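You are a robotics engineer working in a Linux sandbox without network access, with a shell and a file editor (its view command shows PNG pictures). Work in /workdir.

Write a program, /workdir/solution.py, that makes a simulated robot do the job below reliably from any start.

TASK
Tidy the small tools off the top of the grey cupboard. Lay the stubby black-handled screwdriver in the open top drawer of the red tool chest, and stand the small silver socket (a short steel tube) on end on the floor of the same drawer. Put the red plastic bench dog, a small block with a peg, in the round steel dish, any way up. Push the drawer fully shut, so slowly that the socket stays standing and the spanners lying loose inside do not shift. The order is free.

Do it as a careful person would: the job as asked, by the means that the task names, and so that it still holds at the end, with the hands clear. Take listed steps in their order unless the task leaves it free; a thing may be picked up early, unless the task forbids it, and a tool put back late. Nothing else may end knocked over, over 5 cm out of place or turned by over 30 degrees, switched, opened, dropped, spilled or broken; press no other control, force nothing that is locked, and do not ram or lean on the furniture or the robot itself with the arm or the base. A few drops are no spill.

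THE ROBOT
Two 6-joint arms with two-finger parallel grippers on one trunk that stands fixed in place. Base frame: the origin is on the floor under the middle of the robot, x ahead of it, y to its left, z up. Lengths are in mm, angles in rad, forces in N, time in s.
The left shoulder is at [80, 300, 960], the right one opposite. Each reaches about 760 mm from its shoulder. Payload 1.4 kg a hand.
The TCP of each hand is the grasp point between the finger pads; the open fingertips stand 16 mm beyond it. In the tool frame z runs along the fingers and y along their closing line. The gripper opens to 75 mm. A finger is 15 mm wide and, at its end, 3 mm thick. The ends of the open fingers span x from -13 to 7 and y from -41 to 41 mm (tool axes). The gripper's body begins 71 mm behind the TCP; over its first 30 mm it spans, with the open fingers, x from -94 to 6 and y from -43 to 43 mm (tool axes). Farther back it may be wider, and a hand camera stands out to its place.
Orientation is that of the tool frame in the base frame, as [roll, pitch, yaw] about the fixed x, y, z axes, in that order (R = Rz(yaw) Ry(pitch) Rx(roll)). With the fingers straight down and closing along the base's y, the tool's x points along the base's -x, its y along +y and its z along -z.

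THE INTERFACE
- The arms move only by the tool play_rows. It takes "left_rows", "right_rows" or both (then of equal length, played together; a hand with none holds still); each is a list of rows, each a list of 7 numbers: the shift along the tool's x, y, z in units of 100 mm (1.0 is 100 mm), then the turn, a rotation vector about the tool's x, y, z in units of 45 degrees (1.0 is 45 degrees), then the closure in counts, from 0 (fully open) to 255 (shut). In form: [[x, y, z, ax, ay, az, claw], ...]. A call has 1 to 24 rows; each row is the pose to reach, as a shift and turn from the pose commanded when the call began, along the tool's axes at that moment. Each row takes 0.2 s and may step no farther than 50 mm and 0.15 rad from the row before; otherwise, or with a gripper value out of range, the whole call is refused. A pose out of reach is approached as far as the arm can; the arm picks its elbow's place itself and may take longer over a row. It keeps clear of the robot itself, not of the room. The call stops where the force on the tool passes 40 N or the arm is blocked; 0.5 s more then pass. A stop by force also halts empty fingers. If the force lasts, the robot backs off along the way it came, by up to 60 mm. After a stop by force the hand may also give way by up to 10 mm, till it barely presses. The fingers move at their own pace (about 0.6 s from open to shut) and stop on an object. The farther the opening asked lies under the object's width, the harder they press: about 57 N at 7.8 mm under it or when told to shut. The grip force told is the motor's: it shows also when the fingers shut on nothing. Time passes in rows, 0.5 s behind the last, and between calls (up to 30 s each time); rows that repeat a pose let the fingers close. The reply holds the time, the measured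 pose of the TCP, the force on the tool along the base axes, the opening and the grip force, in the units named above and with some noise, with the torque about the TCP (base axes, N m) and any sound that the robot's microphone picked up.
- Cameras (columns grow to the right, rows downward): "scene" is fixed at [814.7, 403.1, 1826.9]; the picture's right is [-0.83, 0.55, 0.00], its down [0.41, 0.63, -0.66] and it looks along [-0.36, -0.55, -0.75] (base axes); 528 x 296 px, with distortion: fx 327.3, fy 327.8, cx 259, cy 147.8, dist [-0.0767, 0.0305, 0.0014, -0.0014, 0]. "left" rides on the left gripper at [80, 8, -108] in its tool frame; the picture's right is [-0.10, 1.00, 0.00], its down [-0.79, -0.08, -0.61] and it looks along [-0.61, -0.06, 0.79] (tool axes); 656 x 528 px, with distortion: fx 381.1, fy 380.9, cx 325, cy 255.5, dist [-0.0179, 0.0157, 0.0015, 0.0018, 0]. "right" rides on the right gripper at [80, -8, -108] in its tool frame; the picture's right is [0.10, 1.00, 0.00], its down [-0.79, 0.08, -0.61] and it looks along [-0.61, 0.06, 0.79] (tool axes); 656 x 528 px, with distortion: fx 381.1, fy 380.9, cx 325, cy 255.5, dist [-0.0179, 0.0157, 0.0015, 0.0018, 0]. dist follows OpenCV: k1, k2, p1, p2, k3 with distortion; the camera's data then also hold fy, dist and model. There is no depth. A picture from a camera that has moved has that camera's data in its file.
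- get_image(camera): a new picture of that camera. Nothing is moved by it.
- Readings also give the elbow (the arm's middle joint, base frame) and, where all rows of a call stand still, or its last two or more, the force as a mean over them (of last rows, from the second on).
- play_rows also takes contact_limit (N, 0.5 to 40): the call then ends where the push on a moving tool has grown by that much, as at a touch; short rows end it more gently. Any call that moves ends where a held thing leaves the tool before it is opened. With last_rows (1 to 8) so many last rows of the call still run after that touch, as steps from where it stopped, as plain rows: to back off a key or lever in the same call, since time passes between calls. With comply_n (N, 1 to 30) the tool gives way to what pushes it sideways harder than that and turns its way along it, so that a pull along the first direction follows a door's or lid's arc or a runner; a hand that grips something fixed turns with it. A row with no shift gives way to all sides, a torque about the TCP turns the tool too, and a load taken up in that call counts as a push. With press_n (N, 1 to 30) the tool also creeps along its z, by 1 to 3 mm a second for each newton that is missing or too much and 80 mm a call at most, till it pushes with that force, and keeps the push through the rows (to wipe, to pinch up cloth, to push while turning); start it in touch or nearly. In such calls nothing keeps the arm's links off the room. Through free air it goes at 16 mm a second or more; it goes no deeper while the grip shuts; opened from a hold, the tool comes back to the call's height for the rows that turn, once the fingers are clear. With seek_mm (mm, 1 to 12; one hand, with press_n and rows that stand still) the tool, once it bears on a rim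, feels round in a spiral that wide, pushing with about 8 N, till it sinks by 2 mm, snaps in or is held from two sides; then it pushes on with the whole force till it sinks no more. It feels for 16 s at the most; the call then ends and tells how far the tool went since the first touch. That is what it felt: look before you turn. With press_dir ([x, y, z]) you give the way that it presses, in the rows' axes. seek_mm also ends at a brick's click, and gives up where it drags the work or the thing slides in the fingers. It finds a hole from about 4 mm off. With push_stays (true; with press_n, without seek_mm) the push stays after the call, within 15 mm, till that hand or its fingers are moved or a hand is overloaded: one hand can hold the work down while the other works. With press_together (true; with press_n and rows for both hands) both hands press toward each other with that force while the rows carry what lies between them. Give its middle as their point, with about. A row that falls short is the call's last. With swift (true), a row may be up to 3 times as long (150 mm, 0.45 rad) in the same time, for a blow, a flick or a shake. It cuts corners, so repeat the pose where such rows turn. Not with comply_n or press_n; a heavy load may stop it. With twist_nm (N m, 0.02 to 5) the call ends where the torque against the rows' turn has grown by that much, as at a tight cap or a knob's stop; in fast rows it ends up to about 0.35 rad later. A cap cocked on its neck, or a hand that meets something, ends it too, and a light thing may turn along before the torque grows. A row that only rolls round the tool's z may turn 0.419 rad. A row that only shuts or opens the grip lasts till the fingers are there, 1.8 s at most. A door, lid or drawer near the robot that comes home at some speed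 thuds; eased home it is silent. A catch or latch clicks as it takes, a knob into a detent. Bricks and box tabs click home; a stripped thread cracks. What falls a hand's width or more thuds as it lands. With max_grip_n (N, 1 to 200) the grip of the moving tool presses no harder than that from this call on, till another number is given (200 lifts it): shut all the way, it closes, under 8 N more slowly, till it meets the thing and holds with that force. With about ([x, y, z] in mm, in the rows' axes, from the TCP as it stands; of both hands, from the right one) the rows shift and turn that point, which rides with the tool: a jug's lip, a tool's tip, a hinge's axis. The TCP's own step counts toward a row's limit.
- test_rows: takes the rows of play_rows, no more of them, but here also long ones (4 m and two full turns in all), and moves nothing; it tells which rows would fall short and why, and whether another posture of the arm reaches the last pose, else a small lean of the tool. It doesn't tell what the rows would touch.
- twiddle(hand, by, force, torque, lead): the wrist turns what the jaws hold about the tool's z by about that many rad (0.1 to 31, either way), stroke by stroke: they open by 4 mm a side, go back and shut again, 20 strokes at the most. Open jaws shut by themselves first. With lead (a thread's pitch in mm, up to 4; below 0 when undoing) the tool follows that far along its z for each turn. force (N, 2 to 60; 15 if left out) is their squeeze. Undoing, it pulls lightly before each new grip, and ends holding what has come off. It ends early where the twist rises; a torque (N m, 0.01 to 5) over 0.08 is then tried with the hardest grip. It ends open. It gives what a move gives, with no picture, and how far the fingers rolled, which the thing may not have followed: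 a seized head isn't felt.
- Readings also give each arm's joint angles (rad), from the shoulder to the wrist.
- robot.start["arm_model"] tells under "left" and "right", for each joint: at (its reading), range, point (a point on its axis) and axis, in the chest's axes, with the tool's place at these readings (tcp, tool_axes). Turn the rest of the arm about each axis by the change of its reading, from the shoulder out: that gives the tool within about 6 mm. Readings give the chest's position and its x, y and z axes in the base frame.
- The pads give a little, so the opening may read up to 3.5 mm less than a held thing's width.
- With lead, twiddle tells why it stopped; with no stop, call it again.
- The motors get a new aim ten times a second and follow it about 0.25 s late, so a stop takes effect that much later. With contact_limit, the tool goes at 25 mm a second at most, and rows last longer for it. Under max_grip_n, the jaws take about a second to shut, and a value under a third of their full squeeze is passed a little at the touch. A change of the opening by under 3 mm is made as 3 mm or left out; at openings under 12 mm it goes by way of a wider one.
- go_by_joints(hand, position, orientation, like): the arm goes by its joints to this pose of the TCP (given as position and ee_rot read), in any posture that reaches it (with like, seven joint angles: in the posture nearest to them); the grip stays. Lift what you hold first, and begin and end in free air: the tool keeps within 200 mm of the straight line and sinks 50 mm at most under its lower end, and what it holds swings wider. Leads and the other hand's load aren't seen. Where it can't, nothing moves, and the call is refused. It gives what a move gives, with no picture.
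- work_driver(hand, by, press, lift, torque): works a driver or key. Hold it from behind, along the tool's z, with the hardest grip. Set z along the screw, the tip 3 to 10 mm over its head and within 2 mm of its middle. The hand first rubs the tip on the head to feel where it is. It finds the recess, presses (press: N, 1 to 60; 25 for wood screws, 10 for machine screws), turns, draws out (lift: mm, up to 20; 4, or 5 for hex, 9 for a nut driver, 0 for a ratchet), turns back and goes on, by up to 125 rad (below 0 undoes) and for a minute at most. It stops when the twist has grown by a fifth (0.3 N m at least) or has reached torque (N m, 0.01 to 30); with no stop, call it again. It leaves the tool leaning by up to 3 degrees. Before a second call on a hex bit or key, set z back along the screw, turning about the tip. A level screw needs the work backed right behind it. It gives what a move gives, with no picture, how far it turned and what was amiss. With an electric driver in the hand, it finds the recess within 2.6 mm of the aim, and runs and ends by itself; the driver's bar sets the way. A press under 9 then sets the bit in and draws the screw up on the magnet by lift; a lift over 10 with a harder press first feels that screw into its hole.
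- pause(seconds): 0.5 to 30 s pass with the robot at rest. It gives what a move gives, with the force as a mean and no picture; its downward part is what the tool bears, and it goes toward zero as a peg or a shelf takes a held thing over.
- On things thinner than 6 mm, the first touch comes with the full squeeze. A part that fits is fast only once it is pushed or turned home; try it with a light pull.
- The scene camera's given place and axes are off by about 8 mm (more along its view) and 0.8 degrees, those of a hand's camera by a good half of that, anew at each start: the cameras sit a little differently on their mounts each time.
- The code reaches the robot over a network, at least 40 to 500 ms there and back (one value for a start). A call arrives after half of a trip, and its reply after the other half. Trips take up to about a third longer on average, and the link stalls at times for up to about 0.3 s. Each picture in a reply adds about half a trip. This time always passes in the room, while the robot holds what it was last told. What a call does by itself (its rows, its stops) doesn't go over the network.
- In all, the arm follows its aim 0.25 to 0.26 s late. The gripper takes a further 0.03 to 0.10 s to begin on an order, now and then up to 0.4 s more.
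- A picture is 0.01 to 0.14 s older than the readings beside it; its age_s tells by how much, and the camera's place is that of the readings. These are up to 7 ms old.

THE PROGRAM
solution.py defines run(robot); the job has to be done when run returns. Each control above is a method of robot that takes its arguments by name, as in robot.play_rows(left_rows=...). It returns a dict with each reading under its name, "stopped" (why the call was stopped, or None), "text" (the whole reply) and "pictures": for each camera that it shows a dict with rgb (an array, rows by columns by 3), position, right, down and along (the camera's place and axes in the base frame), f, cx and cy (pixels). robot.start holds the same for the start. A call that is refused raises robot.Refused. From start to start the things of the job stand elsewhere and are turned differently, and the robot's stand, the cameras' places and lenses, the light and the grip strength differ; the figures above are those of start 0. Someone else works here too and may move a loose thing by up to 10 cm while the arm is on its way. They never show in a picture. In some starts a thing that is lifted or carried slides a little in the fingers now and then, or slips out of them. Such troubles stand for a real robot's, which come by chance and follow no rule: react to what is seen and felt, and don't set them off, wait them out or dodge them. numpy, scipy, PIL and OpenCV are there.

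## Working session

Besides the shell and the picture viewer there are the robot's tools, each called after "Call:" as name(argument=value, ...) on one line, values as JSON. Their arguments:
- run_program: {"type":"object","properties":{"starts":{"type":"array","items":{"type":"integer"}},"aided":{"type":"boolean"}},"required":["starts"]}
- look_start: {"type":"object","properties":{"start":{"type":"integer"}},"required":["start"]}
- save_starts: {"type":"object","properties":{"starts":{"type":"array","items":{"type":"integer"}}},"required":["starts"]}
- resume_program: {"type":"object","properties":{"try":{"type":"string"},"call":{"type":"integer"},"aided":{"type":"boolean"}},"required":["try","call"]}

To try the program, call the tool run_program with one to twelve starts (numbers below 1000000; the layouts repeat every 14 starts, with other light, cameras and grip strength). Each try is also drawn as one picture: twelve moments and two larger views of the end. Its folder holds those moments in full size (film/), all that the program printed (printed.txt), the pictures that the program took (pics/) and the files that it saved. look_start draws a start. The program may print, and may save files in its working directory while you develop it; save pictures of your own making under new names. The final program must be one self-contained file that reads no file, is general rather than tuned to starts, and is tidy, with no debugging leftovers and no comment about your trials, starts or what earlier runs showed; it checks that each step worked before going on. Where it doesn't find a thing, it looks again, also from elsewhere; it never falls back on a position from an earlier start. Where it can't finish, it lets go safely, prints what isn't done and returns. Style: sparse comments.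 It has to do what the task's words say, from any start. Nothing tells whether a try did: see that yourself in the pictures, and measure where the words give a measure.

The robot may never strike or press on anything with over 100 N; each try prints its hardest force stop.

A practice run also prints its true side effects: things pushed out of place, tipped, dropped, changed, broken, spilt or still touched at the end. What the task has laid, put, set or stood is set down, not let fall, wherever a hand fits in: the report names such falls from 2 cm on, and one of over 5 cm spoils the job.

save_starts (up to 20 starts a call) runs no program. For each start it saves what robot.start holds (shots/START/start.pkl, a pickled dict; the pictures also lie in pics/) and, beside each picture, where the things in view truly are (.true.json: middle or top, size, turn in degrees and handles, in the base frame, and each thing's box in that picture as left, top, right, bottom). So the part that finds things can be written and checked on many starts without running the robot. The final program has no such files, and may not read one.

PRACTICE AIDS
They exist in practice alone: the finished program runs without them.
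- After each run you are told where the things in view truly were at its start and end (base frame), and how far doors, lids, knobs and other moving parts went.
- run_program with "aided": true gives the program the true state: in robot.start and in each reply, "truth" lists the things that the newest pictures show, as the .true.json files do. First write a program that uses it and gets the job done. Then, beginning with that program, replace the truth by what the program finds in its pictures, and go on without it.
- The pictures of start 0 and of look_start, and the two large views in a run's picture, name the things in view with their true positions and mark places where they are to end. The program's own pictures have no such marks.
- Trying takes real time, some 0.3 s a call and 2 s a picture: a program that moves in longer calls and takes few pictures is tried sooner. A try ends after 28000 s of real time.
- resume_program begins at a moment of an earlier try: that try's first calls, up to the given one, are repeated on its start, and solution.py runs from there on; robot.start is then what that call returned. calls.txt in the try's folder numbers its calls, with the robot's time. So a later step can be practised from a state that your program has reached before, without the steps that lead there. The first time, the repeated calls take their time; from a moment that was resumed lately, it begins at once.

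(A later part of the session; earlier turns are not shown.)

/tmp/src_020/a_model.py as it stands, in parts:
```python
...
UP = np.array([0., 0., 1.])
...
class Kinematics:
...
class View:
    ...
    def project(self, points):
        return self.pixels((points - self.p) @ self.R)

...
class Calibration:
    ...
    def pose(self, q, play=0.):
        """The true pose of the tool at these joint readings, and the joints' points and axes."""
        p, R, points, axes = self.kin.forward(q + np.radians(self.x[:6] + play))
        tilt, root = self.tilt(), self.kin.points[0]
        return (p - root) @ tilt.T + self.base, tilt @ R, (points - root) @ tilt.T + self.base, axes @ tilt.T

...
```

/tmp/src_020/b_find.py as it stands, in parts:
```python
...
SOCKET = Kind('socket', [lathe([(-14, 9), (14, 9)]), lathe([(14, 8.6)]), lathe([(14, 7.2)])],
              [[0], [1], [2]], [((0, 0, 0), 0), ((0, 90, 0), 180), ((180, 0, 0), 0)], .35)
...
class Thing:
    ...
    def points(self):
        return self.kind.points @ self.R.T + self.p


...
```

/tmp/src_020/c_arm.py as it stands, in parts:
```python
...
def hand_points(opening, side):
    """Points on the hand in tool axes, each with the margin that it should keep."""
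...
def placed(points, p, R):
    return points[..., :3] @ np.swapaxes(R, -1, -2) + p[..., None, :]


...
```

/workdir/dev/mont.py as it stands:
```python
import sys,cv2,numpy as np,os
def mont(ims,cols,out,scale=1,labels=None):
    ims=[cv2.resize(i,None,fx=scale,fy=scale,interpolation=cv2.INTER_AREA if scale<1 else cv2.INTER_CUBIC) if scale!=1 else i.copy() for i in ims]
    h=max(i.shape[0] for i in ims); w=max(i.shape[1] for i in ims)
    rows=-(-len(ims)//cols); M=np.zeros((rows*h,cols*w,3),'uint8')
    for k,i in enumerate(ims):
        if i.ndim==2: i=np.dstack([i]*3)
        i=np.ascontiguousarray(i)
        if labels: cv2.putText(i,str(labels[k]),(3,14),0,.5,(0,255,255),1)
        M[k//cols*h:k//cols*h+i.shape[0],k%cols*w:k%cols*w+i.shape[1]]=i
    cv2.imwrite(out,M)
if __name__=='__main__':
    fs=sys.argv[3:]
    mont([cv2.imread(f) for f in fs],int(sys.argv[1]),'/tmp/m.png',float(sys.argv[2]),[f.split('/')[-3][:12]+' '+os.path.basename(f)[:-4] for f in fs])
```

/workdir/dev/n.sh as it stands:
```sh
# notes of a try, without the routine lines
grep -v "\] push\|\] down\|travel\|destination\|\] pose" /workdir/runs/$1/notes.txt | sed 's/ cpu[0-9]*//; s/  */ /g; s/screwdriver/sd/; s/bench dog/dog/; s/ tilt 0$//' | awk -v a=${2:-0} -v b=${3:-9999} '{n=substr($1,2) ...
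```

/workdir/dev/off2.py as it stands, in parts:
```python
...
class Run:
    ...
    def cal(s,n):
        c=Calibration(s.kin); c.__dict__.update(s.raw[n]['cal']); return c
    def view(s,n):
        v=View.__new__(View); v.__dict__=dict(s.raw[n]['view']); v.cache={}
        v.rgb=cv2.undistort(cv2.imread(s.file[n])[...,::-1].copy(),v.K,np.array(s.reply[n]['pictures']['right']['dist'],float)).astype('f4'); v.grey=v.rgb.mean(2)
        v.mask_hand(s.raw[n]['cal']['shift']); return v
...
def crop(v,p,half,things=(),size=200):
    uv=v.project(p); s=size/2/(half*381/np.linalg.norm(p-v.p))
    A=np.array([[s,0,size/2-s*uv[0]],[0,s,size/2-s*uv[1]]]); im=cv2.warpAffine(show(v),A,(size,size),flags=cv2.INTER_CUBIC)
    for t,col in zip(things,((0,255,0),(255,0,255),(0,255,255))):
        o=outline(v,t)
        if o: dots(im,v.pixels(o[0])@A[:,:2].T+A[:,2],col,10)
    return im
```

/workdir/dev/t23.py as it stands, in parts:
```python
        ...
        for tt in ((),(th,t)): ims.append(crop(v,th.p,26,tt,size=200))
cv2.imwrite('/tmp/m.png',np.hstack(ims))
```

Call:
run_program(starts=[100,101,102,103,104,105,106,107,108,109])

```text
start 100: the program ran to its end; ended at 228 s after 120 calls; force stops 0; side effects: socket tipped; picture: runs/020_start100/film.png
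truly, at the start (base frame, mm): thirteen millimetre socket middle [511.0, -151.0, 914.0], turned -166.0 degrees; top tool chest drawer inside top [459.0, -700.0, 852.0], turned -90.0 degrees; stubby screwdriver middle [663.0, -216.0, 916.0], turned 109.0 degrees; bench dog middle [697.0, -35.0, 920.0], turned 71.0 degrees; steel parts dish middle [624.0, 80.0, 921.0], turned 180.0 degrees; top tool chest drawer middle [369.0, -700.0, 872.0], slid to 250.0 (shut 0.0, open 375.0); ten millimetre spanner middle [314.0, -514.0, 855.0], turned 87.0 degrees; measuring jug middle [682.0, 290.0, 972.0], turned -120.0 degrees; twelve millimetre spanner middle [409.0, -650.0, 856.0], turned -179.0 degrees; left cupboard door middle [507.0, 245.0, 470.0], turned to 0.0 degrees (shut 0.0, open 105.0); motor oil bottle middle [828.0, 350.0, 1011.0], turned -90.0 degrees; fourteen millimetre spanner middle [409.0, -735.0, 856.0], turned -180.0 degrees
truly, at the end (base frame, mm): thirteen millimetre socket middle [518.0, -160.0, 908.0], turned -116.0 degrees; top tool chest drawer inside top [459.0, -700.0, 852.0], turned -90.0 degrees; stubby screwdriver middle [400.0, -565.0, 869.0], turned 144.0 degrees; bench dog middle [607.0, 57.0, 931.0], turned 19.0 degrees; steel parts dish middle [624.0, 80.0, 921.0], turned -180.0 degrees; top tool chest drawer middle [369.0, -700.0, 872.0], slid to 250.0 (shut 0.0, open 375.0); ten millimetre spanner middle [314.0, -514.0, 855.0], turned 87.0 degrees; measuring jug middle [682.0, 290.0, 972.0], turned -120.0 degrees; left cupboard door middle [507.0, 245.0, 470.0], turned to 0.0 degrees (shut 0.0, open 105.0); motor oil bottle middle [828.0, 350.0, 1011.0], turned -90.0 degrees
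truly, parts that move: top tool chest drawer slides from 0 (shut) to 375 (open) mm: 250 at the start, 250 to 250 on the way, 250 at the end; left cupboard door turns from 0 (shut) to 105 (open) degrees: 0 at the start, 0 to 0 on the way, 0 at the end; second tool chest drawer slides from 0 (shut) to 375 (open) mm: 0 at the start, 0 to 0 on the way, 0 at the end; bottom right parts cabinet drawer slides from 0 (shut) to 125 (open) mm: 0 at the start, 0 to 0 on the way, 0 at the end; bottom third parts cabinet drawer slides from 0 (shut) to 125 (open) mm: 0 at the start, 0 to 0 on the way, 0 at the end; third right parts cabinet drawer slides from 0 (shut) to 125 (open) mm: 0 at the start, 0 to 0 on the way, 0 at the end; bottom second parts cabinet drawer slides from 0 (shut) to 125 (open) mm: 0 at the start, 0 to 0 on the way, 0 at the end; third third parts cabinet drawer slides from 0 (shut) to 125 (open) mm: 0 at the start, 0 to 0 on the way, 0 at the end
solution.py:1039: RuntimeWarning: invalid value encountered in arcsin
  grasp = best[1]; note('grasp', thing.kind.name, final, round(grasp.cost, 2), grasp.width, grasp.gap, grasp.R[2], (thing.p - grasp.p) @ grasp.R, 'skew', round(float(np.degrees(np.arcsin(grasp.R[:, 1] @ thing.R[:, 2])))))  #dev
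                         ~~~~~~~~~~~^^^^^^^^^^^^^^^^
  File "solution.py", line 1259, in attempt
    step(*arguments)
    ~~~~^^^^^^^^^^^^
  File "solution.py", line 1171, in tidy
    if self.pick(thing):
       ~~~~~~~~~^^^^^^^
  File "solution.py", line 1068, in pick
    arm, grasp = self.arm, self.plan(thing)
                           ~~~~~~~~~^^^^^^^
  File "solution.py", line 1039, in plan
    grasp = best[1]; note('grasp', thing.kind.name, final, round(grasp.cost, 2), grasp.width, grasp.gap, grasp.R[2], (thing.p - grasp.p) @ grasp.R, 'skew', round(float(np.degrees(np.arcsin(grasp.R[:, 1] @ thing.R[:, 2])))))  #dev
                                                                                                                                                            ~~~~~^^^^^^^^^^^^^^^^^^^^^^^^^^^^^^^^^^^^^^^^^^^^^^^^^^^^^^^^^^^^^
ValueError: cannot convert float NaN to integer

start 101: the program ran to its end; ended at 387 s after 194 calls; force stops 0; side effects: none; picture: runs/020_start101/film.png
truly, at the start (base frame, mm): thirteen millimetre socket middle [514.0, -282.0, 914.0], turned -127.0 degrees; top tool chest drawer inside top [409.0, -700.0, 852.0], turned -90.0 degrees; stubby screwdriver middle [659.0, -213.0, 916.0], turned -119.0 degrees; bench dog middle [555.0, -22.0, 920.0], turned 87.0 degrees; steel parts dish middle [537.0, 128.0, 921.0], turned 105.0 degrees; top tool chest drawer middle [319.0, -700.0, 872.0], slid to 250.0 (shut 0.0, open 375.0); ten millimetre spanner middle [299.0, -469.0, 855.0], turned 81.0 degrees; measuring jug middle [588.0, 349.0, 972.0], turned -120.0 degrees; twelve millimetre spanner middle [359.0, -650.0, 856.0], turned -179.0 degrees; shop towel middle [627.0, -551.0, 961.0], its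 own corners [[764.0, -396.0, 961.0], [483.0, -413.0, 961.0], [495.0, -697.0, 962.0], [776.0, -680.0, 961.0]], 100% lying open; fourteen millimetre spanner middle [359.0, -735.0, 856.0], turned -180.0 degrees; left cupboard door middle [457.0, 245.0, 470.0], turned to 0.0 degrees (shut 0.0, open 105.0)
truly, at the end (base frame, mm): bench dog middle [539.0, 134.0, 935.0], turned 129.0 degrees; steel parts dish middle [537.0, 128.0, 921.0], turned 105.0 degrees; top tool chest drawer middle [569.0, -700.0, 872.0], slid to -0.0 (shut 0.0, open 375.0); shop towel middle [627.0, -551.0, 961.0], its own corners [[764.0, -396.0, 961.0], [483.0, -413.0, 961.0], [495.0, -697.0, 962.0], [776.0, -680.0, 961.0]], 100% lying open; measuring jug middle [588.0, 349.0, 972.0], turned -120.0 degrees; second tool chest drawer middle [569.0, -700.0, 779.0], slid to 0.0 (shut 0.0, open 375.0); third tool chest drawer middle [569.0, -700.0, 685.0], slid to 0.0 (shut 0.0, open 375.0); left cupboard door middle [457.0, 245.0, 470.0], turned to 0.0 degrees (shut 0.0, open 105.0)
truly, parts that move: top tool chest drawer slides from 0 (shut) to 375 (open) mm: 250 at the start, -0 to 250 on the way, -0 at the end; left cupboard door turns from 0 (shut) to 105 (open) degrees: 0 at the start, 0 to 0 on the way, 0 at the end; bottom right parts cabinet drawer slides from 0 (shut) to 125 (open) mm: 0 at the start, 0 to 0 on the way, 0 at the end; bottom third parts cabinet drawer slides from 0 (shut) to 125 (open) mm: 0 at the start, 0 to 0 on the way, 0 at the end; bottom second parts cabinet drawer slides from 0 (shut) to 125 (open) mm: 0 at the start, 0 to 0 on the way, 0 at the end; third right parts cabinet drawer slides from 0 (shut) to 125 (open) mm: 0 at the start, 0 to 0 on the way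, 0 at the end; third third parts cabinet drawer slides from 0 (shut) to 125 (open) mm: 0 at the start, 0 to 0 on the way, 0 at the end; third second parts cabinet drawer slides from 0 (shut) to 125 (open) mm: 0 at the start, 0 to 0 on the way, 0 at the end

start 102: the program ran to its end; ended at 286 s after 165 calls; force stops 0; side effects: none; picture: runs/020_start102/film.png
truly, at the start (base frame, mm): thirteen millimetre socket middle [522.0, -270.0, 914.0], turned -132.0 degrees; top tool chest drawer inside top [459.0, -800.0, 852.0], turned -90.0 degrees; stubby screwdriver middle [681.0, -341.0, 916.0], turned -179.0 degrees; bench dog middle [661.0, -217.0, 920.0], turned -14.0 degrees; steel parts dish middle [569.0, -75.0, 921.0], turned 176.0 degrees; top tool chest drawer middle [369.0, -800.0, 872.0], slid to 250.0 (shut 0.0, open 375.0); ten millimetre spanner middle [317.0, -594.0, 855.0], turned 74.0 degrees; measuring jug middle [638.0, 156.0, 972.0], turned -120.0 degrees; twelve millimetre spanner middle [409.0, -750.0, 856.0], turned -179.0 degrees; fourteen millimetre spanner middle [409.0, -835.0, 856.0], turned -180.0 degrees; motor oil bottle middle [828.0, 250.0, 1011.0], turned -90.0 degrees
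truly, at the end (base frame, mm): bench dog middle [562.0, -78.0, 935.0], turned 25.0 degrees; steel parts dish middle [569.0, -75.0, 921.0], turned 176.0 degrees; top tool chest drawer middle [619.0, -800.0, 872.0], slid to -0.0 (shut 0.0, open 375.0); shop towel middle [677.0, -651.0, 961.0], its own corners [[814.0, -496.0, 961.0], [533.0, -513.0, 961.0], [545.0, -797.0, 962.0], [826.0, -780.0, 961.0]], 100% lying open; measuring jug middle [638.0, 156.0, 972.0], turned -120.0 degrees; second tool chest drawer middle [619.0, -800.0, 779.0], slid to 0.0 (shut 0.0, open 375.0); motor oil bottle middle [828.0, 250.0, 1011.0], turned -90.0 degrees
truly, parts that move: top tool chest drawer slides from 0 (shut) to 375 (open) mm: 250 at the start, -0 to 250 on the way, -0 at the end; second tool chest drawer slides from 0 (shut) to 375 (open) mm: 0 at the start, 0 to 0 on the way, 0 at the end; bottom right parts cabinet drawer slides from 0 (shut) to 125 (open) mm: 0 at the start, 0 to 0 on the way, 0 at the end; bottom third parts cabinet drawer slides from 0 (shut) to 125 (open) mm: 0 at the start, 0 to 0 on the way, 0 at the end; third right parts cabinet drawer slides from 0 (shut) to 125 (open) mm: 0 at the start, 0 to 0 on the way, 0 at the end; bottom second parts cabinet drawer slides from 0 (shut) to 125 (open) mm: 0 at the start, 0 to 0 on the way, 0 at the end; third third parts cabinet drawer slides from 0 (shut) to 125 (open) mm: 0 at the start, 0 to 0 on the way, 0 at the end; third second parts cabinet drawer slides from 0 (shut) to 125 (open) mm: 0 at the start, 0 to 0 on the way, 0 at the end

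start 103: the program ran to its end; ended at 322 s after 167 calls; force stops 0; side effects: none; picture: runs/020_start103/film.png
truly, at the start (base frame, mm): thirteen millimetre socket middle [469.0, -327.0, 914.0], turned 102.0 degrees; top tool chest drawer inside top [409.0, -750.0, 852.0], turned -90.0 degrees; stubby screwdriver middle [626.0, -98.0, 916.0], turned -10.0 degrees; bench dog middle [499.0, -65.0, 920.0], turned 115.0 degrees; steel parts dish middle [574.0, 83.0, 921.0], turned -89.0 degrees; top tool chest drawer middle [319.0, -750.0, 872.0], slid to 250.0 (shut 0.0, open 375.0); ten millimetre spanner middle [267.0, -576.0, 855.0], turned -118.0 degrees; twelve millimetre spanner middle [359.0, -700.0, 856.0], turned -179.0 degrees; measuring jug middle [588.0, 306.0, 972.0], turned -120.0 degrees; fourteen millimetre spanner middle [359.0, -785.0, 856.0], turned -180.0 degrees; seventeen millimetre spanner middle [359.0, -870.0, 857.0], turned 178.0 degrees
truly, at the end (base frame, mm): bench dog middle [572.0, 83.0, 927.0], turned 123.0 degrees; steel parts dish middle [574.0, 83.0, 921.0], turned -89.0 degrees; top tool chest drawer middle [569.0, -750.0, 872.0], slid to -0.0 (shut 0.0, open 375.0); shop towel middle [627.0, -601.0, 961.0], its own corners [[764.0, -446.0, 961.0], [483.0, -463.0, 961.0], [495.0, -747.0, 962.0], [776.0, -730.0, 961.0]], 100% lying open; measuring jug middle [588.0, 306.0, 972.0], turned -120.0 degrees; second tool chest drawer middle [569.0, -750.0, 779.0], slid to 0.0 (shut 0.0, open 375.0)
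truly, parts that move: top tool chest drawer slides from 0 (shut) to 375 (open) mm: 250 at the start, -0 to 250 on the way, -0 at the end; bottom right parts cabinet drawer slides from 0 (shut) to 125 (open) mm: 0 at the start, 0 to 0 on the way, 0 at the end; bottom third parts cabinet drawer slides from 0 (shut) to 125 (open) mm: 0 at the start, 0 to 0 on the way, 0 at the end; second tool chest drawer slides from 0 (shut) to 375 (open) mm: 0 at the start, 0 to 0 on the way, 0 at the end; third right parts cabinet drawer slides from 0 (shut) to 125 (open) mm: 0 at the start, 0 to 0 on the way, 0 at the end; bottom second parts cabinet drawer slides from 0 (shut) to 125 (open) mm: 0 at the start, 0 to 0 on the way, 0 at the end; bottom left parts cabinet drawer slides from 0 (shut) to 125 (open) mm: 0 at the start, 0 to 0 on the way, 0 at the end; third second parts cabinet drawer slides from 0 (shut) to 125 (open) mm: 0 at the start, 0 to 0 on the way, 0 at the end

start 104: the program ran to its end; ended at 485 s after 238 calls; force stops 0; side effects: none; picture: runs/020_start104/film.png
truly, at the start (base frame, mm): thirteen millimetre socket middle [582.0, -147.0, 914.0], turned 15.0 degrees; top tool chest drawer inside top [459.0, -700.0, 852.0], turned -90.0 degrees; stubby screwdriver middle [646.0, -163.0, 916.0], turned 83.0 degrees; bench dog middle [756.0, -67.0, 920.0], turned -156.0 degrees; steel parts dish middle [659.0, 75.0, 921.0], turned 93.0 degrees; top tool chest drawer middle [369.0, -700.0, 872.0], slid to 250.0 (shut 0.0, open 375.0); ten millimetre spanner middle [329.0, -499.0, 855.0], turned -5.0 degrees; measuring jug middle [688.0, 290.0, 972.0], turned -120.0 degrees; twelve millimetre spanner middle [409.0, -650.0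, 856.0], turned -179.0 degrees; left cupboard door middle [507.0, 245.0, 470.0], turned to 0.0 degrees (shut 0.0, open 105.0); fourteen millimetre spanner middle [409.0, -735.0, 856.0], turned -180.0 degrees; motor oil bottle middle [828.0, 350.0, 1011.0], turned -90.0 degrees
truly, at the end (base frame, mm): bench dog middle [638.0, 51.0, 936.0], turned 50.0 degrees; steel parts dish middle [659.0, 75.0, 921.0], turned 93.0 degrees; top tool chest drawer middle [619.0, -700.0, 872.0], slid to 0.0 (shut 0.0, open 375.0); shop towel middle [677.0, -551.0, 961.0], its own corners [[814.0, -396.0, 961.0], [533.0, -413.0, 961.0], [545.0, -697.0, 962.0], [826.0, -680.0, 961.0]], 100% lying open; measuring jug middle [688.0, 290.0, 972.0], turned -120.0 degrees; second tool chest drawer middle [619.0, -700.0, 779.0], slid to 0.0 (shut 0.0, open 375.0); left cupboard door middle [507.0, 245.0, 470.0], turned to 0.0 degrees (shut 0.0, open 105.0); third tool chest drawer middle [619.0, -700.0, 685.0], slid to 0.0 (shut 0.0, open 375.0); motor oil bottle middle [828.0, 350.0, 1011.0], turned -90.0 degrees
truly, parts that move: top tool chest drawer slides from 0 (shut) to 375 (open) mm: 250 at the start, -0 to 250 on the way, 0 at the end; left cupboard door turns from 0 (shut) to 105 (open) degrees: 0 at the start, 0 to 0 on the way, 0 at the end; bottom right parts cabinet drawer slides from 0 (shut) to 125 (open) mm: 0 at the start, 0 to 0 on the way, 0 at the end; bottom third parts cabinet drawer slides from 0 (shut) to 125 (open) mm: 0 at the start, 0 to 0 on the way, 0 at the end; bottom second parts cabinet drawer slides from 0 (shut) to 125 (open) mm: 0 at the start, 0 to 0 on the way, 0 at the end; third right parts cabinet drawer slides from 0 (shut) to 125 (open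) mm: 0 at the start, 0 to 0 on the way, 0 at the end; third third parts cabinet drawer slides from 0 (shut) to 125 (open) mm: 0 at the start, 0 to 0 on the way, 0 at the end; third second parts cabinet drawer slides from 0 (shut) to 125 (open) mm: 0 at the start, 0 to 0 on the way, 0 at the end

start 105: the program ran to its end; ended at 329 s after 164 calls; force stops 0; side effects: none; picture: runs/020_start105/film.png
truly, at the start (base frame, mm): thirteen millimetre socket middle [488.0, -101.0, 914.0], turned -8.0 degrees; top tool chest drawer inside top [409.0, -750.0, 852.0], turned -90.0 degrees; stubby screwdriver middle [529.0, -273.0, 916.0], turned 109.0 degrees; bench dog middle [661.0, -65.0, 920.0], turned -49.0 degrees; steel parts dish middle [544.0, 59.0, 921.0], turned -99.0 degrees; top tool chest drawer middle [319.0, -750.0, 872.0], slid to 250.0 (shut 0.0, open 375.0); ten millimetre spanner middle [340.0, -597.0, 855.0], turned 22.0 degrees; measuring jug middle [588.0, 277.0, 972.0], turned -120.0 degrees; shop towel middle [627.0, -601.0, 961.0], its own corners [[764.0, -446.0, 961.0], [483.0, -463.0, 961.0], [495.0, -747.0, 962.0], [776.0, -730.0, 961.0]], 100% lying open; twelve millimetre spanner middle [359.0, -700.0, 856.0], turned -179.0 degrees; right cupboard door middle [457.0, -155.0, 470.0], turned to 0.0 degrees (shut 0.0, open 105.0)
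truly, at the end (base frame, mm): bench dog middle [520.0, 55.0, 931.0], turned 45.0 degrees; steel parts dish middle [544.0, 59.0, 921.0], turned -99.0 degrees; top tool chest drawer middle [569.0, -750.0, 872.0], slid to -0.0 (shut 0.0, open 375.0); shop towel middle [627.0, -601.0, 961.0], its own corners [[764.0, -446.0, 961.0], [483.0, -463.0, 961.0], [495.0, -747.0, 962.0], [776.0, -730.0, 961.0]], 100% lying open; measuring jug middle [588.0, 277.0, 972.0], turned -120.0 degrees; second tool chest drawer middle [569.0, -750.0, 779.0], slid to 0.0 (shut 0.0, open 375.0)
truly, parts that move: top tool chest drawer slides from 0 (shut) to 375 (open) mm: 250 at the start, -0 to 250 on the way, -0 at the end; right cupboard door turns from 0 (shut) to 105 (open) degrees: 0 at the start, 0 to 0 on the way, 0 at the end; bottom right parts cabinet drawer slides from 0 (shut) to 125 (open) mm: 0 at the start, 0 to 0 on the way, 0 at the end; bottom third parts cabinet drawer slides from 0 (shut) to 125 (open) mm: 0 at the start, 0 to 0 on the way, 0 at the end; second tool chest drawer slides from 0 (shut) to 375 (open) mm: 0 at the start, 0 to 0 on the way, 0 at the end; third right parts cabinet drawer slides from 0 (shut) to 125 (open) mm: 0 at the start, 0 to 0 on the way, 0 at the end; bottom second parts cabinet drawer slides from 0 (shut) to 125 (open) mm: 0 at the start, 0 to 0 on the way, 0 at the end; third third parts cabinet drawer slides from 0 (shut) to 125 (open) mm: 0 at the start, 0 to 0 on the way, 0 at the end

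start 106: the program ran to its end; ended at 318 s after 187 calls; force stops 0; side effects: none; picture: runs/020_start106/film.png
truly, at the start (base frame, mm): thirteen millimetre socket middle [521.0, -280.0, 914.0], turned -87.0 degrees; top tool chest drawer inside top [409.0, -750.0, 852.0], turned -90.0 degrees; stubby screwdriver middle [650.0, -274.0, 916.0], turned -129.0 degrees; bench dog middle [594.0, -65.0, 920.0], turned 13.0 degrees; steel parts dish middle [555.0, 111.0, 921.0], turned 90.0 degrees; top tool chest drawer middle [319.0, -750.0, 872.0], slid to 250.0 (shut 0.0, open 375.0); ten millimetre spanner middle [310.0, -537.0, 855.0], turned -70.0 degrees; ten millimetre socket middle [529.0, -530.0, 773.0], turned -180.0 degrees; measuring jug middle [588.0, 320.0, 972.0], turned -120.0 degrees; shop towel middle [627.0, -601.0, 961.0], its own corners [[764.0, -446.0, 961.0], [483.0, -463.0, 961.0], [495.0, -747.0, 962.0], [776.0, -730.0, 961.0]], 100% lying open; twelve millimetre spanner middle [359.0, -700.0, 856.0], turned -179.0 degrees; right cupboard door middle [457.0, -155.0, 470.0], turned to 0.0 degrees (shut 0.0, open 105.0)
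truly, at the end (base frame, mm): bench dog middle [552.0, 114.0, 935.0], turned 42.0 degrees; steel parts dish middle [555.0, 111.0, 921.0], turned 90.0 degrees; top tool chest drawer middle [569.0, -750.0, 872.0], slid to -0.0 (shut 0.0, open 375.0); shop towel middle [627.0, -601.0, 961.0], its own corners [[764.0, -446.0, 961.0], [483.0, -463.0, 961.0], [495.0, -747.0, 962.0], [776.0, -730.0, 961.0]], 100% lying open; measuring jug middle [588.0, 320.0, 972.0], turned -120.0 degrees; second tool chest drawer middle [569.0, -750.0, 779.0], slid to 0.0 (shut 0.0, open 375.0)
truly, parts that move: top tool chest drawer slides from 0 (shut) to 375 (open) mm: 250 at the start, -0 to 250 on the way, -0 at the end; right cupboard door turns from 0 (shut) to 105 (open) degrees: 0 at the start, 0 to 0 on the way, 0 at the end; bottom right parts cabinet drawer slides from 0 (shut) to 125 (open) mm: 0 at the start, 0 to 0 on the way, 0 at the end; bottom third parts cabinet drawer slides from 0 (shut) to 125 (open) mm: 0 at the start, 0 to 0 on the way, 0 at the end; bottom second parts cabinet drawer slides from 0 (shut) to 125 (open) mm: 0 at the start, 0 to 0 on the way, 0 at the end; second tool chest drawer slides from 0 (shut) to 375 (open) mm: 0 at the start, 0 to 0 on the way, 0 at the end; third right parts cabinet drawer slides from 0 (shut) to 125 (open) mm: 0 at the start, 0 to 0 on the way, 0 at the end; third third parts cabinet drawer slides from 0 (shut) to 125 (open) mm: 0 at the start, 0 to 0 on the way, 0 at the end

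start 107: the program ran to its end; ended at 304 s after 173 calls; force stops 0; side effects: none; picture: runs/020_start107/film.png
truly, at the start (base frame, mm): top tool chest drawer inside top [409.0, -700.0, 852.0], turned -90.0 degrees; stubby screwdriver middle [489.0, -251.0, 916.0], turned 163.0 degrees; bench dog middle [635.0, 54.0, 920.0], turned -7.0 degrees; steel parts dish middle [516.0, 138.0, 921.0], turned 98.0 degrees; top tool chest drawer middle [319.0, -700.0, 872.0], slid to 250.0 (shut 0.0, open 375.0); ten millimetre spanner middle [381.0, -561.0, 855.0], turned 43.0 degrees; measuring jug middle [588.0, 370.0, 972.0], turned -120.0 degrees; twelve millimetre spanner middle [359.0, -650.0, 856.0], turned -179.0 degrees; shop towel middle [627.0, -551.0, 961.0], its own corners [[764.0, -396.0, 961.0], [483.0, -413.0, 961.0], [495.0, -697.0, 962.0], [776.0, -680.0, 961.0]], 100% lying open; fourteen millimetre spanner middle [359.0, -735.0, 856.0], turned -180.0 degrees; left cupboard door middle [457.0, 245.0, 470.0], turned to 0.0 degrees (shut 0.0, open 105.0)
truly, at the end (base frame, mm): bench dog middle [511.0, 138.0, 935.0], turned 38.0 degrees; steel parts dish middle [516.0, 138.0, 921.0], turned 98.0 degrees; top tool chest drawer middle [569.0, -700.0, 872.0], slid to -0.0 (shut 0.0, open 375.0); shop towel middle [627.0, -551.0, 961.0], its own corners [[764.0, -396.0, 961.0], [483.0, -413.0, 961.0], [495.0, -697.0, 962.0], [776.0, -680.0, 961.0]], 100% lying open; measuring jug middle [588.0, 370.0, 972.0], turned -120.0 degrees; second tool chest drawer middle [569.0, -700.0, 779.0], slid to 0.0 (shut 0.0, open 375.0); third tool chest drawer middle [569.0, -700.0, 685.0], slid to 0.0 (shut 0.0, open 375.0); left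 cupboard door middle [457.0, 245.0, 470.0], turned to 0.0 degrees (shut 0.0, open 105.0)
truly, parts that move: top tool chest drawer slides from 0 (shut) to 375 (open) mm: 250 at the start, -0 to 250 on the way, -0 at the end; left cupboard door turns from 0 (shut) to 105 (open) degrees: 0 at the start, 0 to 0 on the way, 0 at the end; bottom right parts cabinet drawer slides from 0 (shut) to 125 (open) mm: 0 at the start, 0 to 0 on the way, 0 at the end; bottom third parts cabinet drawer slides from 0 (shut) to 125 (open) mm: 0 at the start, 0 to 0 on the way, 0 at the end; second tool chest drawer slides from 0 (shut) to 375 (open) mm: 0 at the start, 0 to 0 on the way, 0 at the end; third right parts cabinet drawer slides from 0 (shut) to 125 (open) mm: 0 at the start, 0 to 0 on the way, 0 at the end; third third parts cabinet drawer slides from 0 (shut) to 125 (open) mm: 0 at the start, 0 to 0 on the way, 0 at the end; bottom second parts cabinet drawer slides from 0 (shut) to 125 (open) mm: 0 at the start, 0 to 0 on the way, 0 at the end

start 108: the program ran to its end; ended at 340 s after 189 calls; force stops 0; side effects: none; picture: runs/020_start108/film.png
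truly, at the start (base frame, mm): thirteen millimetre socket middle [601.0, -107.0, 914.0], turned -28.0 degrees; top tool chest drawer inside top [459.0, -750.0, 852.0], turned -90.0 degrees; stubby screwdriver middle [695.0, -252.0, 916.0], turned 165.0 degrees; bench dog middle [701.0, -44.0, 920.0], turned -139.0 degrees; steel parts dish middle [634.0, 114.0, 921.0], turned 5.0 degrees; top tool chest drawer middle [369.0, -750.0, 872.0], slid to 250.0 (shut 0.0, open 375.0); ten millimetre spanner middle [458.0, -583.0, 855.0], turned 108.0 degrees; measuring jug middle [638.0, 317.0, 972.0], turned -120.0 degrees; twelve millimetre spanner middle [409.0, -700.0, 856.0], turned -179.0 degrees; shop towel middle [677.0, -601.0, 961.0], its own corners [[814.0, -446.0, 961.0], [533.0, -463.0, 961.0], [545.0, -747.0, 962.0], [826.0, -730.0, 961.0]], 100% lying open; left cupboard door middle [507.0, 195.0, 470.0], turned to 0.0 degrees (shut 0.0, open 105.0); motor oil bottle middle [828.0, 300.0, 1011.0], turned -90.0 degrees
truly, at the end (base frame, mm): bench dog middle [617.0, 100.0, 935.0], turned -151.0 degrees; steel parts dish middle [634.0, 114.0, 921.0], turned 5.0 degrees; top tool chest drawer middle [619.0, -750.0, 872.0], slid to -0.0 (shut 0.0, open 375.0); measuring jug middle [638.0, 317.0, 972.0], turned -120.0 degrees; shop towel middle [677.0, -601.0, 961.0], its own corners [[814.0, -446.0, 961.0], [533.0, -463.0, 961.0], [545.0, -747.0, 962.0], [826.0, -730.0, 961.0]], 100% lying open; second tool chest drawer middle [619.0, -750.0, 779.0], slid to 0.0 (shut 0.0, open 375.0); left cupboard door middle [507.0, 195.0, 470.0], turned to 0.0 degrees (shut 0.0, open 105.0); motor oil bottle middle [828.0, 300.0, 1011.0], turned -90.0 degrees
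truly, parts that move: top tool chest drawer slides from 0 (shut) to 375 (open) mm: 250 at the start, -0 to 250 on the way, -0 at the end; left cupboard door turns from 0 (shut) to 105 (open) degrees: 0 at the start, 0 to 0 on the way, 0 at the end; second tool chest drawer slides from 0 (shut) to 375 (open) mm: 0 at the start, 0 to 0 on the way, 0 at the end; bottom right parts cabinet drawer slides from 0 (shut) to 125 (open) mm: 0 at the start, 0 to 0 on the way, 0 at the end; bottom third parts cabinet drawer slides from 0 (shut) to 125 (open) mm: 0 at the start, 0 to 0 on the way, 0 at the end; bottom second parts cabinet drawer slides from 0 (shut) to 125 (open) mm: 0 at the start, 0 to 0 on the way, 0 at the end; third right parts cabinet drawer slides from 0 (shut) to 125 (open) mm: 0 at the start, 0 to 0 on the way, 0 at the end; third third parts cabinet drawer slides from 0 (shut) to 125 (open) mm: 0 at the start, 0 to 0 on the way, 0 at the end

start 109: the program ran to its end; ended at 301 s after 161 calls; force stops 0; side effects: none; picture: runs/020_start109/film.png
truly, at the start (base frame, mm): thirteen millimetre socket middle [518.0, -101.0, 914.0], turned 41.0 degrees; top tool chest drawer inside top [459.0, -700.0, 852.0], turned -90.0 degrees; stubby screwdriver middle [525.0, -261.0, 916.0], turned -80.0 degrees; bench dog middle [579.0, -45.0, 920.0], turned -112.0 degrees; steel parts dish middle [632.0, 109.0, 921.0], turned -30.0 degrees; top tool chest drawer middle [369.0, -700.0, 872.0], slid to 250.0 (shut 0.0, open 375.0); ten millimetre spanner middle [325.0, -538.0, 855.0], turned 115.0 degrees; measuring jug middle [638.0, 349.0, 972.0], turned -120.0 degrees; twelve millimetre spanner middle [409.0, -650.0, 856.0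], turned -179.0 degrees; left cupboard door middle [507.0, 245.0, 470.0], turned to 0.0 degrees (shut 0.0, open 105.0); motor oil bottle middle [828.0, 350.0, 1011.0], turned -90.0 degrees; fourteen millimetre spanner middle [409.0, -735.0, 856.0], turned -180.0 degrees
truly, at the end (base frame, mm): bench dog middle [628.0, 106.0, 935.0], turned -164.0 degrees; steel parts dish middle [632.0, 109.0, 921.0], turned -30.0 degrees; top tool chest drawer middle [619.0, -700.0, 872.0], slid to -0.0 (shut 0.0, open 375.0); measuring jug middle [638.0, 349.0, 972.0], turned -120.0 degrees; shop towel middle [677.0, -551.0, 961.0], its own corners [[814.0, -396.0, 961.0], [533.0, -413.0, 961.0], [545.0, -697.0, 962.0], [826.0, -680.0, 961.0]], 100% lying open; second tool chest drawer middle [619.0, -700.0, 779.0], slid to 0.0 (shut 0.0, open 375.0); left cupboard door middle [507.0, 245.0, 470.0], turned to 0.0 degrees (shut 0.0, open 105.0); third tool chest drawer middle [619.0, -700.0, 685.0], slid to 0.0 (shut 0.0, open 375.0); motor oil bottle middle [828.0, 350.0, 1011.0], turned -90.0 degrees
truly, parts that move: top tool chest drawer slides from 0 (shut) to 375 (open) mm: 250 at the start, -0 to 250 on the way, -0 at the end; left cupboard door turns from 0 (shut) to 105 (open) degrees: 0 at the start, 0 to 0 on the way, 0 at the end; bottom right parts cabinet drawer slides from 0 (shut) to 125 (open) mm: 0 at the start, 0 to 0 on the way, 0 at the end; bottom third parts cabinet drawer slides from 0 (shut) to 125 (open) mm: 0 at the start, 0 to 0 on the way, 0 at the end; second tool chest drawer slides from 0 (shut) to 375 (open) mm: 0 at the start, 0 to 0 on the way, 0 at the end; third tool chest drawer slides from 0 (shut) to 375 (open) mm: 0 at the start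, 0 to 0 on the way, 0 at the end; bottom second parts cabinet drawer slides from 0 (shut) to 125 (open) mm: 0 at the start, 0 to 0 on the way, 0 at the end; bottom left parts cabinet drawer slides from 0 (shut) to 125 (open) mm: 0 at the start, 0 to 0 on the way, 0 at the end
```

```bash
cd /workdir && sed -i "s/np.arcsin(grasp.R\[:, 1\] @ thing.R\[:, 2\])/np.arcsin(np.clip(grasp.R[:, 1] @ thing.R[:, 2], -1, 1))/" src/d_task.py && python3 dev/sum.py 020_start100 020_start101 020_start104 020_start106 020_start108 | sed 's/stopped in row [0-9]* (right hand): //g; s/; the commanded pose is no*//g'
```

```text
## 020_start100 loc 0.310 133 218 | 18 sd 0.50 [673 -290 919] yaw 111  | 18 grasp sd True 5.92 34.3 lean 51 skew 30 | 32 grip 39.8 tr 0.49..0.45 x5 [1.18 -2.98 2.74] lift 39.8 arr 39.8 | down x3 [1.1 -0.1 11.1] | 48 sd 0.56 [590 -274 917] yaw 194  | 48 grasp sd True 1.65 34.3 lean 42 skew 0 | 60 grip 35.0 tr 0.48..0.42 x4 [2.24 0.98 1.45] lift 34.9 arr 34.9 | down x5 [1.4 -1.6 -0.6] | 79 sd 0.33 [418 -626 869] yaw 144  | 82 dog 0.63 [696 -80.1 927] yaw 70  | 82 grasp dog True 5.28 27 lean 58 skew -15 | 94 grip 27.0 tr 0.57..0.50 x4 [0.82 0.19 -0.77] lift 27.0 arr 27.0 | tr dish0.28 | down x5 [0. -0.7 -1.7] | 112 dog 0.37 [599 2.8 939] yaw 198 rest 1  | 114 socket 0.43 [513 -213 909] yaw 146 rest 1  | 118 socket 0.48 [515 -212 907] yaw 148 rest 1  | end 120 228s cpu87
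## 020_start101 loc 0.349 114 248 | 18 sd 0.55 [723 -241 919] yaw 238  | 18 grasp sd True 3.19 34.3 lean 51 skew -15 | 30 grip 38.4 tr 0.50..0.46 x4 [1.31 -0.21 1.24] lift 38.4 arr 38.4 | down x9 [2. 1.1 -1.8] | 52 sd 0.56 [597 -234 917] yaw 198  | 52 grasp sd True 0.98 34.3 lean 22 skew 0 | 64 grip 35.0 tr 0.60..0.48 x4 [1.54 0.89 0.98] lift 35.0 arr 35.0 | down x4 [-0.7 0.5 1.] | 82 sd 0.30 [396 -620 867] yaw 187  | 85 dog 0.65 [606 -70.6 928] yaw 87  | 85 grasp dog True 1.7 43 lean 39 skew 0 | 97 grip 44.4 tr 0.66..0.65 x4 [3.16 -1.83 -0.2] lift 44.4 arr 44.4 | tr dish0.34 | down x5 [1.3 4.3 -3.] | 115 dog 0.55 [589 83.6 942] yaw 127  | 117 socket 0.47 [562 -332 915]  | 117 grasp socket True 0.01 18 lean 14 skew 0 | 129 grip 16.2 tr 0.47..0.38 x4 [-1.14 -0.19 1.8] lift 16.2 arr 16.2 | down x6 [-0.5 -1.4 -3.4] | 149 socket 0.58 [407 -517 866]  | 170 handle 27.5 | 183 TEXT heard: click | end 194 387s cpu47
## 020_start104 loc 0.365 131 234 | 18 sd 0.49 [641 -239 920] yaw 83  | 18 grasp sd True 5.58 34.3 lean 31 skew -16 | 35 grip 37.4 tr 0.60..0.56 x6 [-1.09 -1.21 3.47] lift 37.4 arr 35.2 | down x3 [0. 0.9 2.9] | 55 sd 0.49 [544 -267 918] yaw 315  | 55 grasp sd True 1.14 34.3 lean 24 skew 0 | 67 grip 34.6 tr 0.55..0.54 x4 [0.27 1.22 0.93] lift 34.6 arr 33.6 | down x5 [-0. -0.4 0.6] | 86 sd 0.17 [384 -608 868] yaw 324  | 90 sd 0.28 [511 -495 976] yaw 109  | 94 sd 0.22 [505 -578 977] yaw 278  | 98 sd 0.25 [384 -609 869] yaw 325  | 101 dog 0.58 [764 -113 931] yaw 27  | 101 grasp dog True 15.08 27 lean 67 skew -30 | 113 grip 31.7 tr 0.53..0.52 x4 [-0.17 -2.19 0.12] lift 31.4 arr 31.4 | down x4 [3. -0.7 1.9] | 131 dog 0.55 [555 -271 930] yaw 20  | 131 grasp dog True 0.79 27 lean 39 skew 0 | 143 grip 26.9 tr 0.58..0.53 x4 [0.25 0.93 -1.06] lift 26.9 arr 26.9 | tr dish0.20 | 148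 dish 0.36 [654 23.9 924]  arr 26.9 | down x2 [3.6 -0.4 -1.4] | 162 dog 0.43 [638 4. 939] yaw 224 rest 1  | 164 socket 0.54 [581 -197 913]  | 164 grasp socket True 0.42 18 lean 30 skew 0 | 176 grip 17.0 tr 0.58..0.49 x4 [1.27 0.05 0.5] lift 17.0 arr 17.0 | down x5 [4.9 -2.7 0.7] | 195 socket 0.54 [425 -507 867]  | 215 handle 27.2 | 227 TEXT heard: click | end 238 485s cpu99
## 020_start106 loc 0.402 103 290 | 18 sd 0.55 [711 -255 918] yaw 229  | 18 grasp sd True 2.89 34.3 lean 48 skew -15 | 30 grip 38.1 tr 0.52..0.48 x4 [2.86 0.66 0.07] lift 38.1 arr 38.1 | down x9 [2.9 1.7 -2.] | 52 sd 0.57 [598 -179 918] yaw 198  | 52 grasp sd True 1.09 34.3 lean 39 skew 0 | 64 grip 35.0 tr 0.55..0.53 x4 [0.24 1.78 0.07] lift 35.0 arr 35.0 | down x5 [1. -0.3 -0.4] | 83 sd 0.26 [432 -638 868] yaw 185  | 86 dog 0.64 [644 -63.1 929] yaw 11  | 86 grasp dog True 0.8 27 lean 39 skew 0 | 98 grip 27.0 tr 0.58..0.56 x4 [-3.37 0.3 -2.26] lift 27.0 arr 27.0 | tr dish0.34 | down x6 [-0.2 0.8 -2.4] | 117 dog 0.54 [597 108 947] yaw 41  | 119 socket 0.58 [569 -279 914]  | 119 grasp socket True 0.09 18 lean 14 skew 0 | 131 grip 18.3 tr 0.51..0.44 x4 [-2.66 1.38 -1.56] lift 18.3 arr 18.3 | down x4 [0.1 -0.2 0.3] | 149 socket 0.53 [408 -514 863]  | 168 handle 26.4 | 176 TEXT heard: click | end 187 318s cpu50
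## 020_start108 loc 0.341 125 249 | 16 dish 0.39 [630 107 923]  | 18 sd 0.58 [718 -257 919] yaw 166  | 18 grasp sd True 2.67 34.3 lean 54 skew 0 | tr 0.11 | 22 sd 0.58 [753 -304 918] yaw 165  | 26 sd 0.51 [758 -303 913] yaw 164  | 26 grasp sd True 12.24 5.6 lean 51 skew 0 | 38 grip 5.1 tr 0.52..0.51 x4 [1.08 0.02 1.52] lift 5.1 arr 5.1 | down x5 [2.5 -2.7 -1.7] | 57 sd 0.26 [348 -588 867] yaw 106  | 60 dog 0.65 [708 -40.4 931] yaw 42  | 60 grasp dog True 5.36 27 lean 60 skew -7 | 72 grip 27.0 tr 0.54..0.54 x4 [0.9 -0.85 -0.33] | 73 TEXT the held thing left the tool | 73 STOP the held thing left the tool lift 0.0 | 83 dog 0.58 [698 -48.9 927] yaw 54  | 83 grasp dog True 5.21 27 lean 57 skew 0 | 95 grip 27.0 tr 0.59..0.56 x4 [-0.94 0.09 -0.9] lift 27.0 arr 27.0 | tr dish0.29 | down x8 [1.1 1.3 -7.3] | 116 dog 0.42 [614 94.3 943] yaw 30  | 118 socket 0.60 [596 -112 914]  | 118 grasp socket True 0.45 18 lean 33 skew 0 | 130 grip 15.9 tr 0.58..0.49 x4 [3.21 -1.12 2.17] lift 15.9 arr 15.9 | down x5 [2.4 -2.3 -0.4] | 149 socket 0.48 [407 -645 867]  | 168 handle 26.2 | 178 TEXT heard: click | end 189 340s cpu60
```

```bash
cd /workdir && sh dev/n.sh 020_start100 12 50 150; grep "destination\|travel\|down" runs/020_start100/notes.txt | sed 's/  */ /g' | head -24 | cut -c1-140; cat > dev/t24.py <<'E'
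from off2 import *
r=Run(sys.argv[1]); p=np.array(eval(sys.argv[2]),float); ims=[]
for n in r.raw:
    if int(sys.argv[3])<=n<=int(sys.argv[4]):
        v=r.view(n); uv=v.project(p)
        if (uv>0).all() and (uv<[656,528]).all():
            im=crop(v,p,float(sys.argv[5]) if len(sys.argv)>5 else 50,size=160); cv2.putText(im,str(n),(3,14),0,.5,(0,255,0)); ims.append(im)
ims+=[ims[0]*0]*(-len(ims)%6)
cv2.imwrite('/tmp/m.png',np.vstack([np.hstack(ims[i:i+6]) for i in range(0,len(ims),6)]))
E
cd dev; python3 t24.py 020_start100 "[513,-205,912]" 0 120
```

```text
[12 16s] located 0.31084959113718236 133.79273112786376 218.49420803101432 [ -0.52 0.11 -0.08 2.64 -1.81 2.23 0.37 -0.07 0.04 0.02 -0.52 8.58 -51.65 2
[16 24s] found dish 0.44 [620.8 25.3 923.4] yaw 0 rest 0 
[16 24s] found dog 0.68 [696.9 -84.7 931.2] yaw 69 rest 0 
[16 24s] found sd 0.58 [ 668.7 -290.1 917. ] yaw 109 rest 0 
[16 24s] found socket 0.59 [ 511.2 -200.8 913.7] yaw 0 rest 0 
[18 45s] found sd 0.50 [ 673.3 -290.1 919.9] yaw 111 rest 0 
[18 45s] grasp sd True 5.92 34.3 64.3 [-0.78 0. -0.63] [ 1.85 1.49 -1.83] skew 30
[20 66s] track sd 0.49 [ 671.4 -287.8 915.6] yaw 111 rest 0 
[23 69s] track sd 0.49 [ 670. -288.9 915.5] yaw 111 rest 0 
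[23 69s] miss 36 [ 1.15 -3.42 41.02]
[25 71s] track sd 0.47 [ 670.3 -288.9 914. ] yaw 111 rest 0 
[25 71s] miss 20 [ 3.26 0.95 22.33]
[27 72s] track sd 0.46 [ 671.9 -290.3 914.9] yaw 111 rest 0 
[27 72s] miss 8 [-3.08 1.06 7.13]
[29 74s] track sd 0.46 [ 671.2 -289.6 913.7] yaw 111 rest 0 
[29 74s] miss 0 [ 0.15 -3.01 3.59]
[31 75s] track sd 0.45 [ 671.5 -289.2 913.3] yaw 111 rest 0 
[31 75s] miss 0 [ 1.18 -2.98 2.74]
[32 77s] gripped 39.8
[33 79s] lifted 39.8 [-1.08 -7.83 36.49]
[34 84s] arrived 39.8
[48 102s] found sd 0.56 [ 590.7 -274.4 917.4] yaw 194 rest 0 
[48 102s] grasp sd True 1.65 34.3 64.3 [-0.67 0. -0.74] [ 2.41 -0. 0.22] skew 0
[50 116s] track sd 0.48 [ 589.6 -273.6 916.8] yaw 194 rest 0 
[12 16s cpu4] travel 1000 16.0
[14 22s cpu4] travel 1000 16.0
[16 24s cpu21] travel 1000 16.0
[18 45s cpu31] destination True 2.81 [ 432.57 -624. 852. ] 181 0 [-0.8 0.13 -0.58]
[18 45s cpu33] destination True 1.73 [ 432.57 -600. 852. ] 171 0 [-0.78 0. -0.63]
[18 45s cpu34] destination True 3.96 [ 420.57 -576. 852. ] 121 0 [-0.68 0.26 -0.68]
[18 45s cpu36] destination True 3.66 [ 420.57 -612. 852. ] 121 0 [-0.75 0.26 -0.61]
[18 45s cpu37] destination True 1.69 [ 420.57 -576. 852. ] 111 0 [-0.7 0.13 -0.7 ]
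[18 45s cpu39] destination True 4.19 [ 420.57 -564. 852. ] 121 0 [-0.61 0.26 -0.75]
[18 45s cpu39] travel 0 1.0
[33 79s cpu40] destination False 18.85 [ 598. -270. 900.] 191 0 [-0.78 -0. -0.63]
[33 79s cpu40] travel 0 1.0
[38 88s cpu40] down [-0.1 0.4 12.3] [ 1.8 -1. 0.4]
[39 89s cpu40] down [ 0.6 0.4 11.7] [ 1.7 -0.7 0.5]
[40 90s cpu40] down [ 1.1 -0.1 11.1] [0.7 0. 1.3]
[46 99s cpu40] travel 1000 1.0
[48 102s cpu48] destination True 1.63 [ 396.32 -600. 852. ] 484 0 [-0.41 0. -0.91]
[48 102s cpu49] destination True 1.46 [ 408.32 -624. 852. ] 494 0 [-0.5 0. -0.87]
[48 102s cpu50] destination True 1.31 [ 408.32 -624. 852. ] 494 0 [-0.59 0. -0.81]
[48 102s cpu51] destination True 0.94 [ 420.32 -624. 852. ] 504 0 [-0.67 0. -0.74]
[48 102s cpu51] travel 0 5.2
[61 128s cpu53] destination True 0.23 [ 419.8 -624. 852. ] 504 0 [-0.67 0. -0.74]
[61 128s cpu53] travel 1025 1.0
[67 140s cpu53] down [-0.8 -1. 4.2] [ 0.8 -0.3 1.1]
```

View /tmp/m.png

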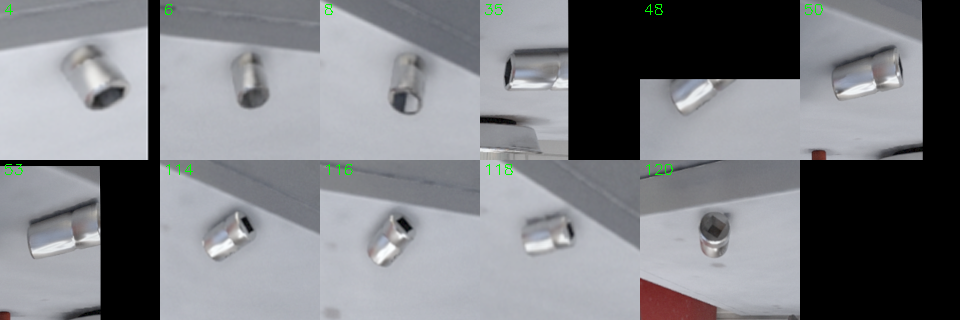

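```bash
cd /workdir/dev && cat > t25.py <<'E'
from off2 import *
r=Run(sys.argv[1]); th=Thing(SOCKET,np.array(eval(sys.argv[2]),float)); tree=cKDTree(th.points())
a,b=int(sys.argv[3]),int(sys.argv[4]); last=None
for n in range(a,b+1):
    d=r.reply[n]
    if n in r.raw: cal=r.cal(n)
    if 'right_joint angles' not in d or d['tag']=='get_image': continue
    q=np.array(d['right_joint angles'])[Kinematics.JOINTS]; H=hand_points(d['right_opening'],'right')
    qs=np.linspace(q if last is None else last,q,20); last=q
    p,R=cal.pose(qs)[:2]; D=tree.query(placed(H,p,R))[0]; i,j=np.unravel_index(D.argmin(),D.shape)
    print(n,'tcp',p[-1],'min',D.min().round(1),'at',i,H[j,:3],'socket top in tool',((th.p+14*UP-p[i])@R[i]),'end',D[-1].min().round(1),d.get('right_force'))
E
python3 t25.py 020_start100 "[511.2,-200.8,914]" 16 36
```

```text
17 tcp [ 584.9 -300.4 1032.4] min 122.7 at 0 [ 6.8 39.7 15.9] socket top in tool [112.9 106.3  47. ] end 122.7 [-6.8, -2.1, -2.0]
19 tcp [ 645.8 -273.   953.3] min 23.7 at 19 [  88.  -22. -104.] socket top in tool [ 114.5  -27.9 -100.3] end 23.7 [-7.0, -3.2, -0.4]
21 tcp [ 645.4 -267.3  951.9] min 20.8 at 0 [  88.  -22. -104.] socket top in tool [109.9 -30.2 -98.3] end 21.2 [1.7, 0.0, 2.1]
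22 tcp [ 649.  -269.4  942.5] min 12.3 at 19 [ 100.  -22. -121.] socket top in tool [ 104.9  -33.2 -108.7] end 12.3 [0.2, 0.6, 1.9]
24 tcp [ 658.9 -282.8  930.9] min 2.9 at 18 [ 100.  -22. -121.] socket top in tool [ 106.4  -29.7 -126.9] end 3.1 [-7.3, -1.8, 0.0]
26 tcp [ 666.4 -289.3  917.2] min 3.1 at 0 [ 100.  -22. -121.] socket top in tool [ 106.4  -29.5 -127.9] end 11.9 [-14.4, -3.7, -1.5]
28 tcp [ 672.1 -288.4  916.3] min 11.9 at 0 [ 100.  -22. -121.] socket top in tool [ 102.2  -30.1 -143.9] end 16.5 [-8.6, -1.8, -0.2]
30 tcp [ 673.4 -288.8  916.3] min 16.5 at 0 [ 100.  -22. -121.] socket top in tool [ 104.7  -32.4 -147.2] end 17.7 [1.6, 3.1, 3.9]
32 tcp [ 676.7 -293.7  917.8] min 17.7 at 0 [ 100.  -22. -121.] socket top in tool [ 105.3  -31.8 -148.6] end 22.6 [4.8, 2.8, 4.0]
33 tcp [ 672.3 -296.6  952.8] min 22.6 at 0 [  84.  -22. -136.] socket top in tool [ 108.5  -30.8 -153. ] end 32.5 [-13.7, -2.6, -3.1]
34 tcp [ 596.  -267.6  944.1] min 32.5 at 0 [ 100.  -22. -121.] socket top in tool [ 138.1  -25.9 -126.5] end 70.7 [5.7, 0.1, -0.4]
36 tcp [ 597.  -270.7  936.9] min 69.7 at 19 [  7.1  37.9 -38. ] socket top in tool [ 17.7 109.3  -8.9] end 69.7 [2.2, -0.2, -0.8]
```

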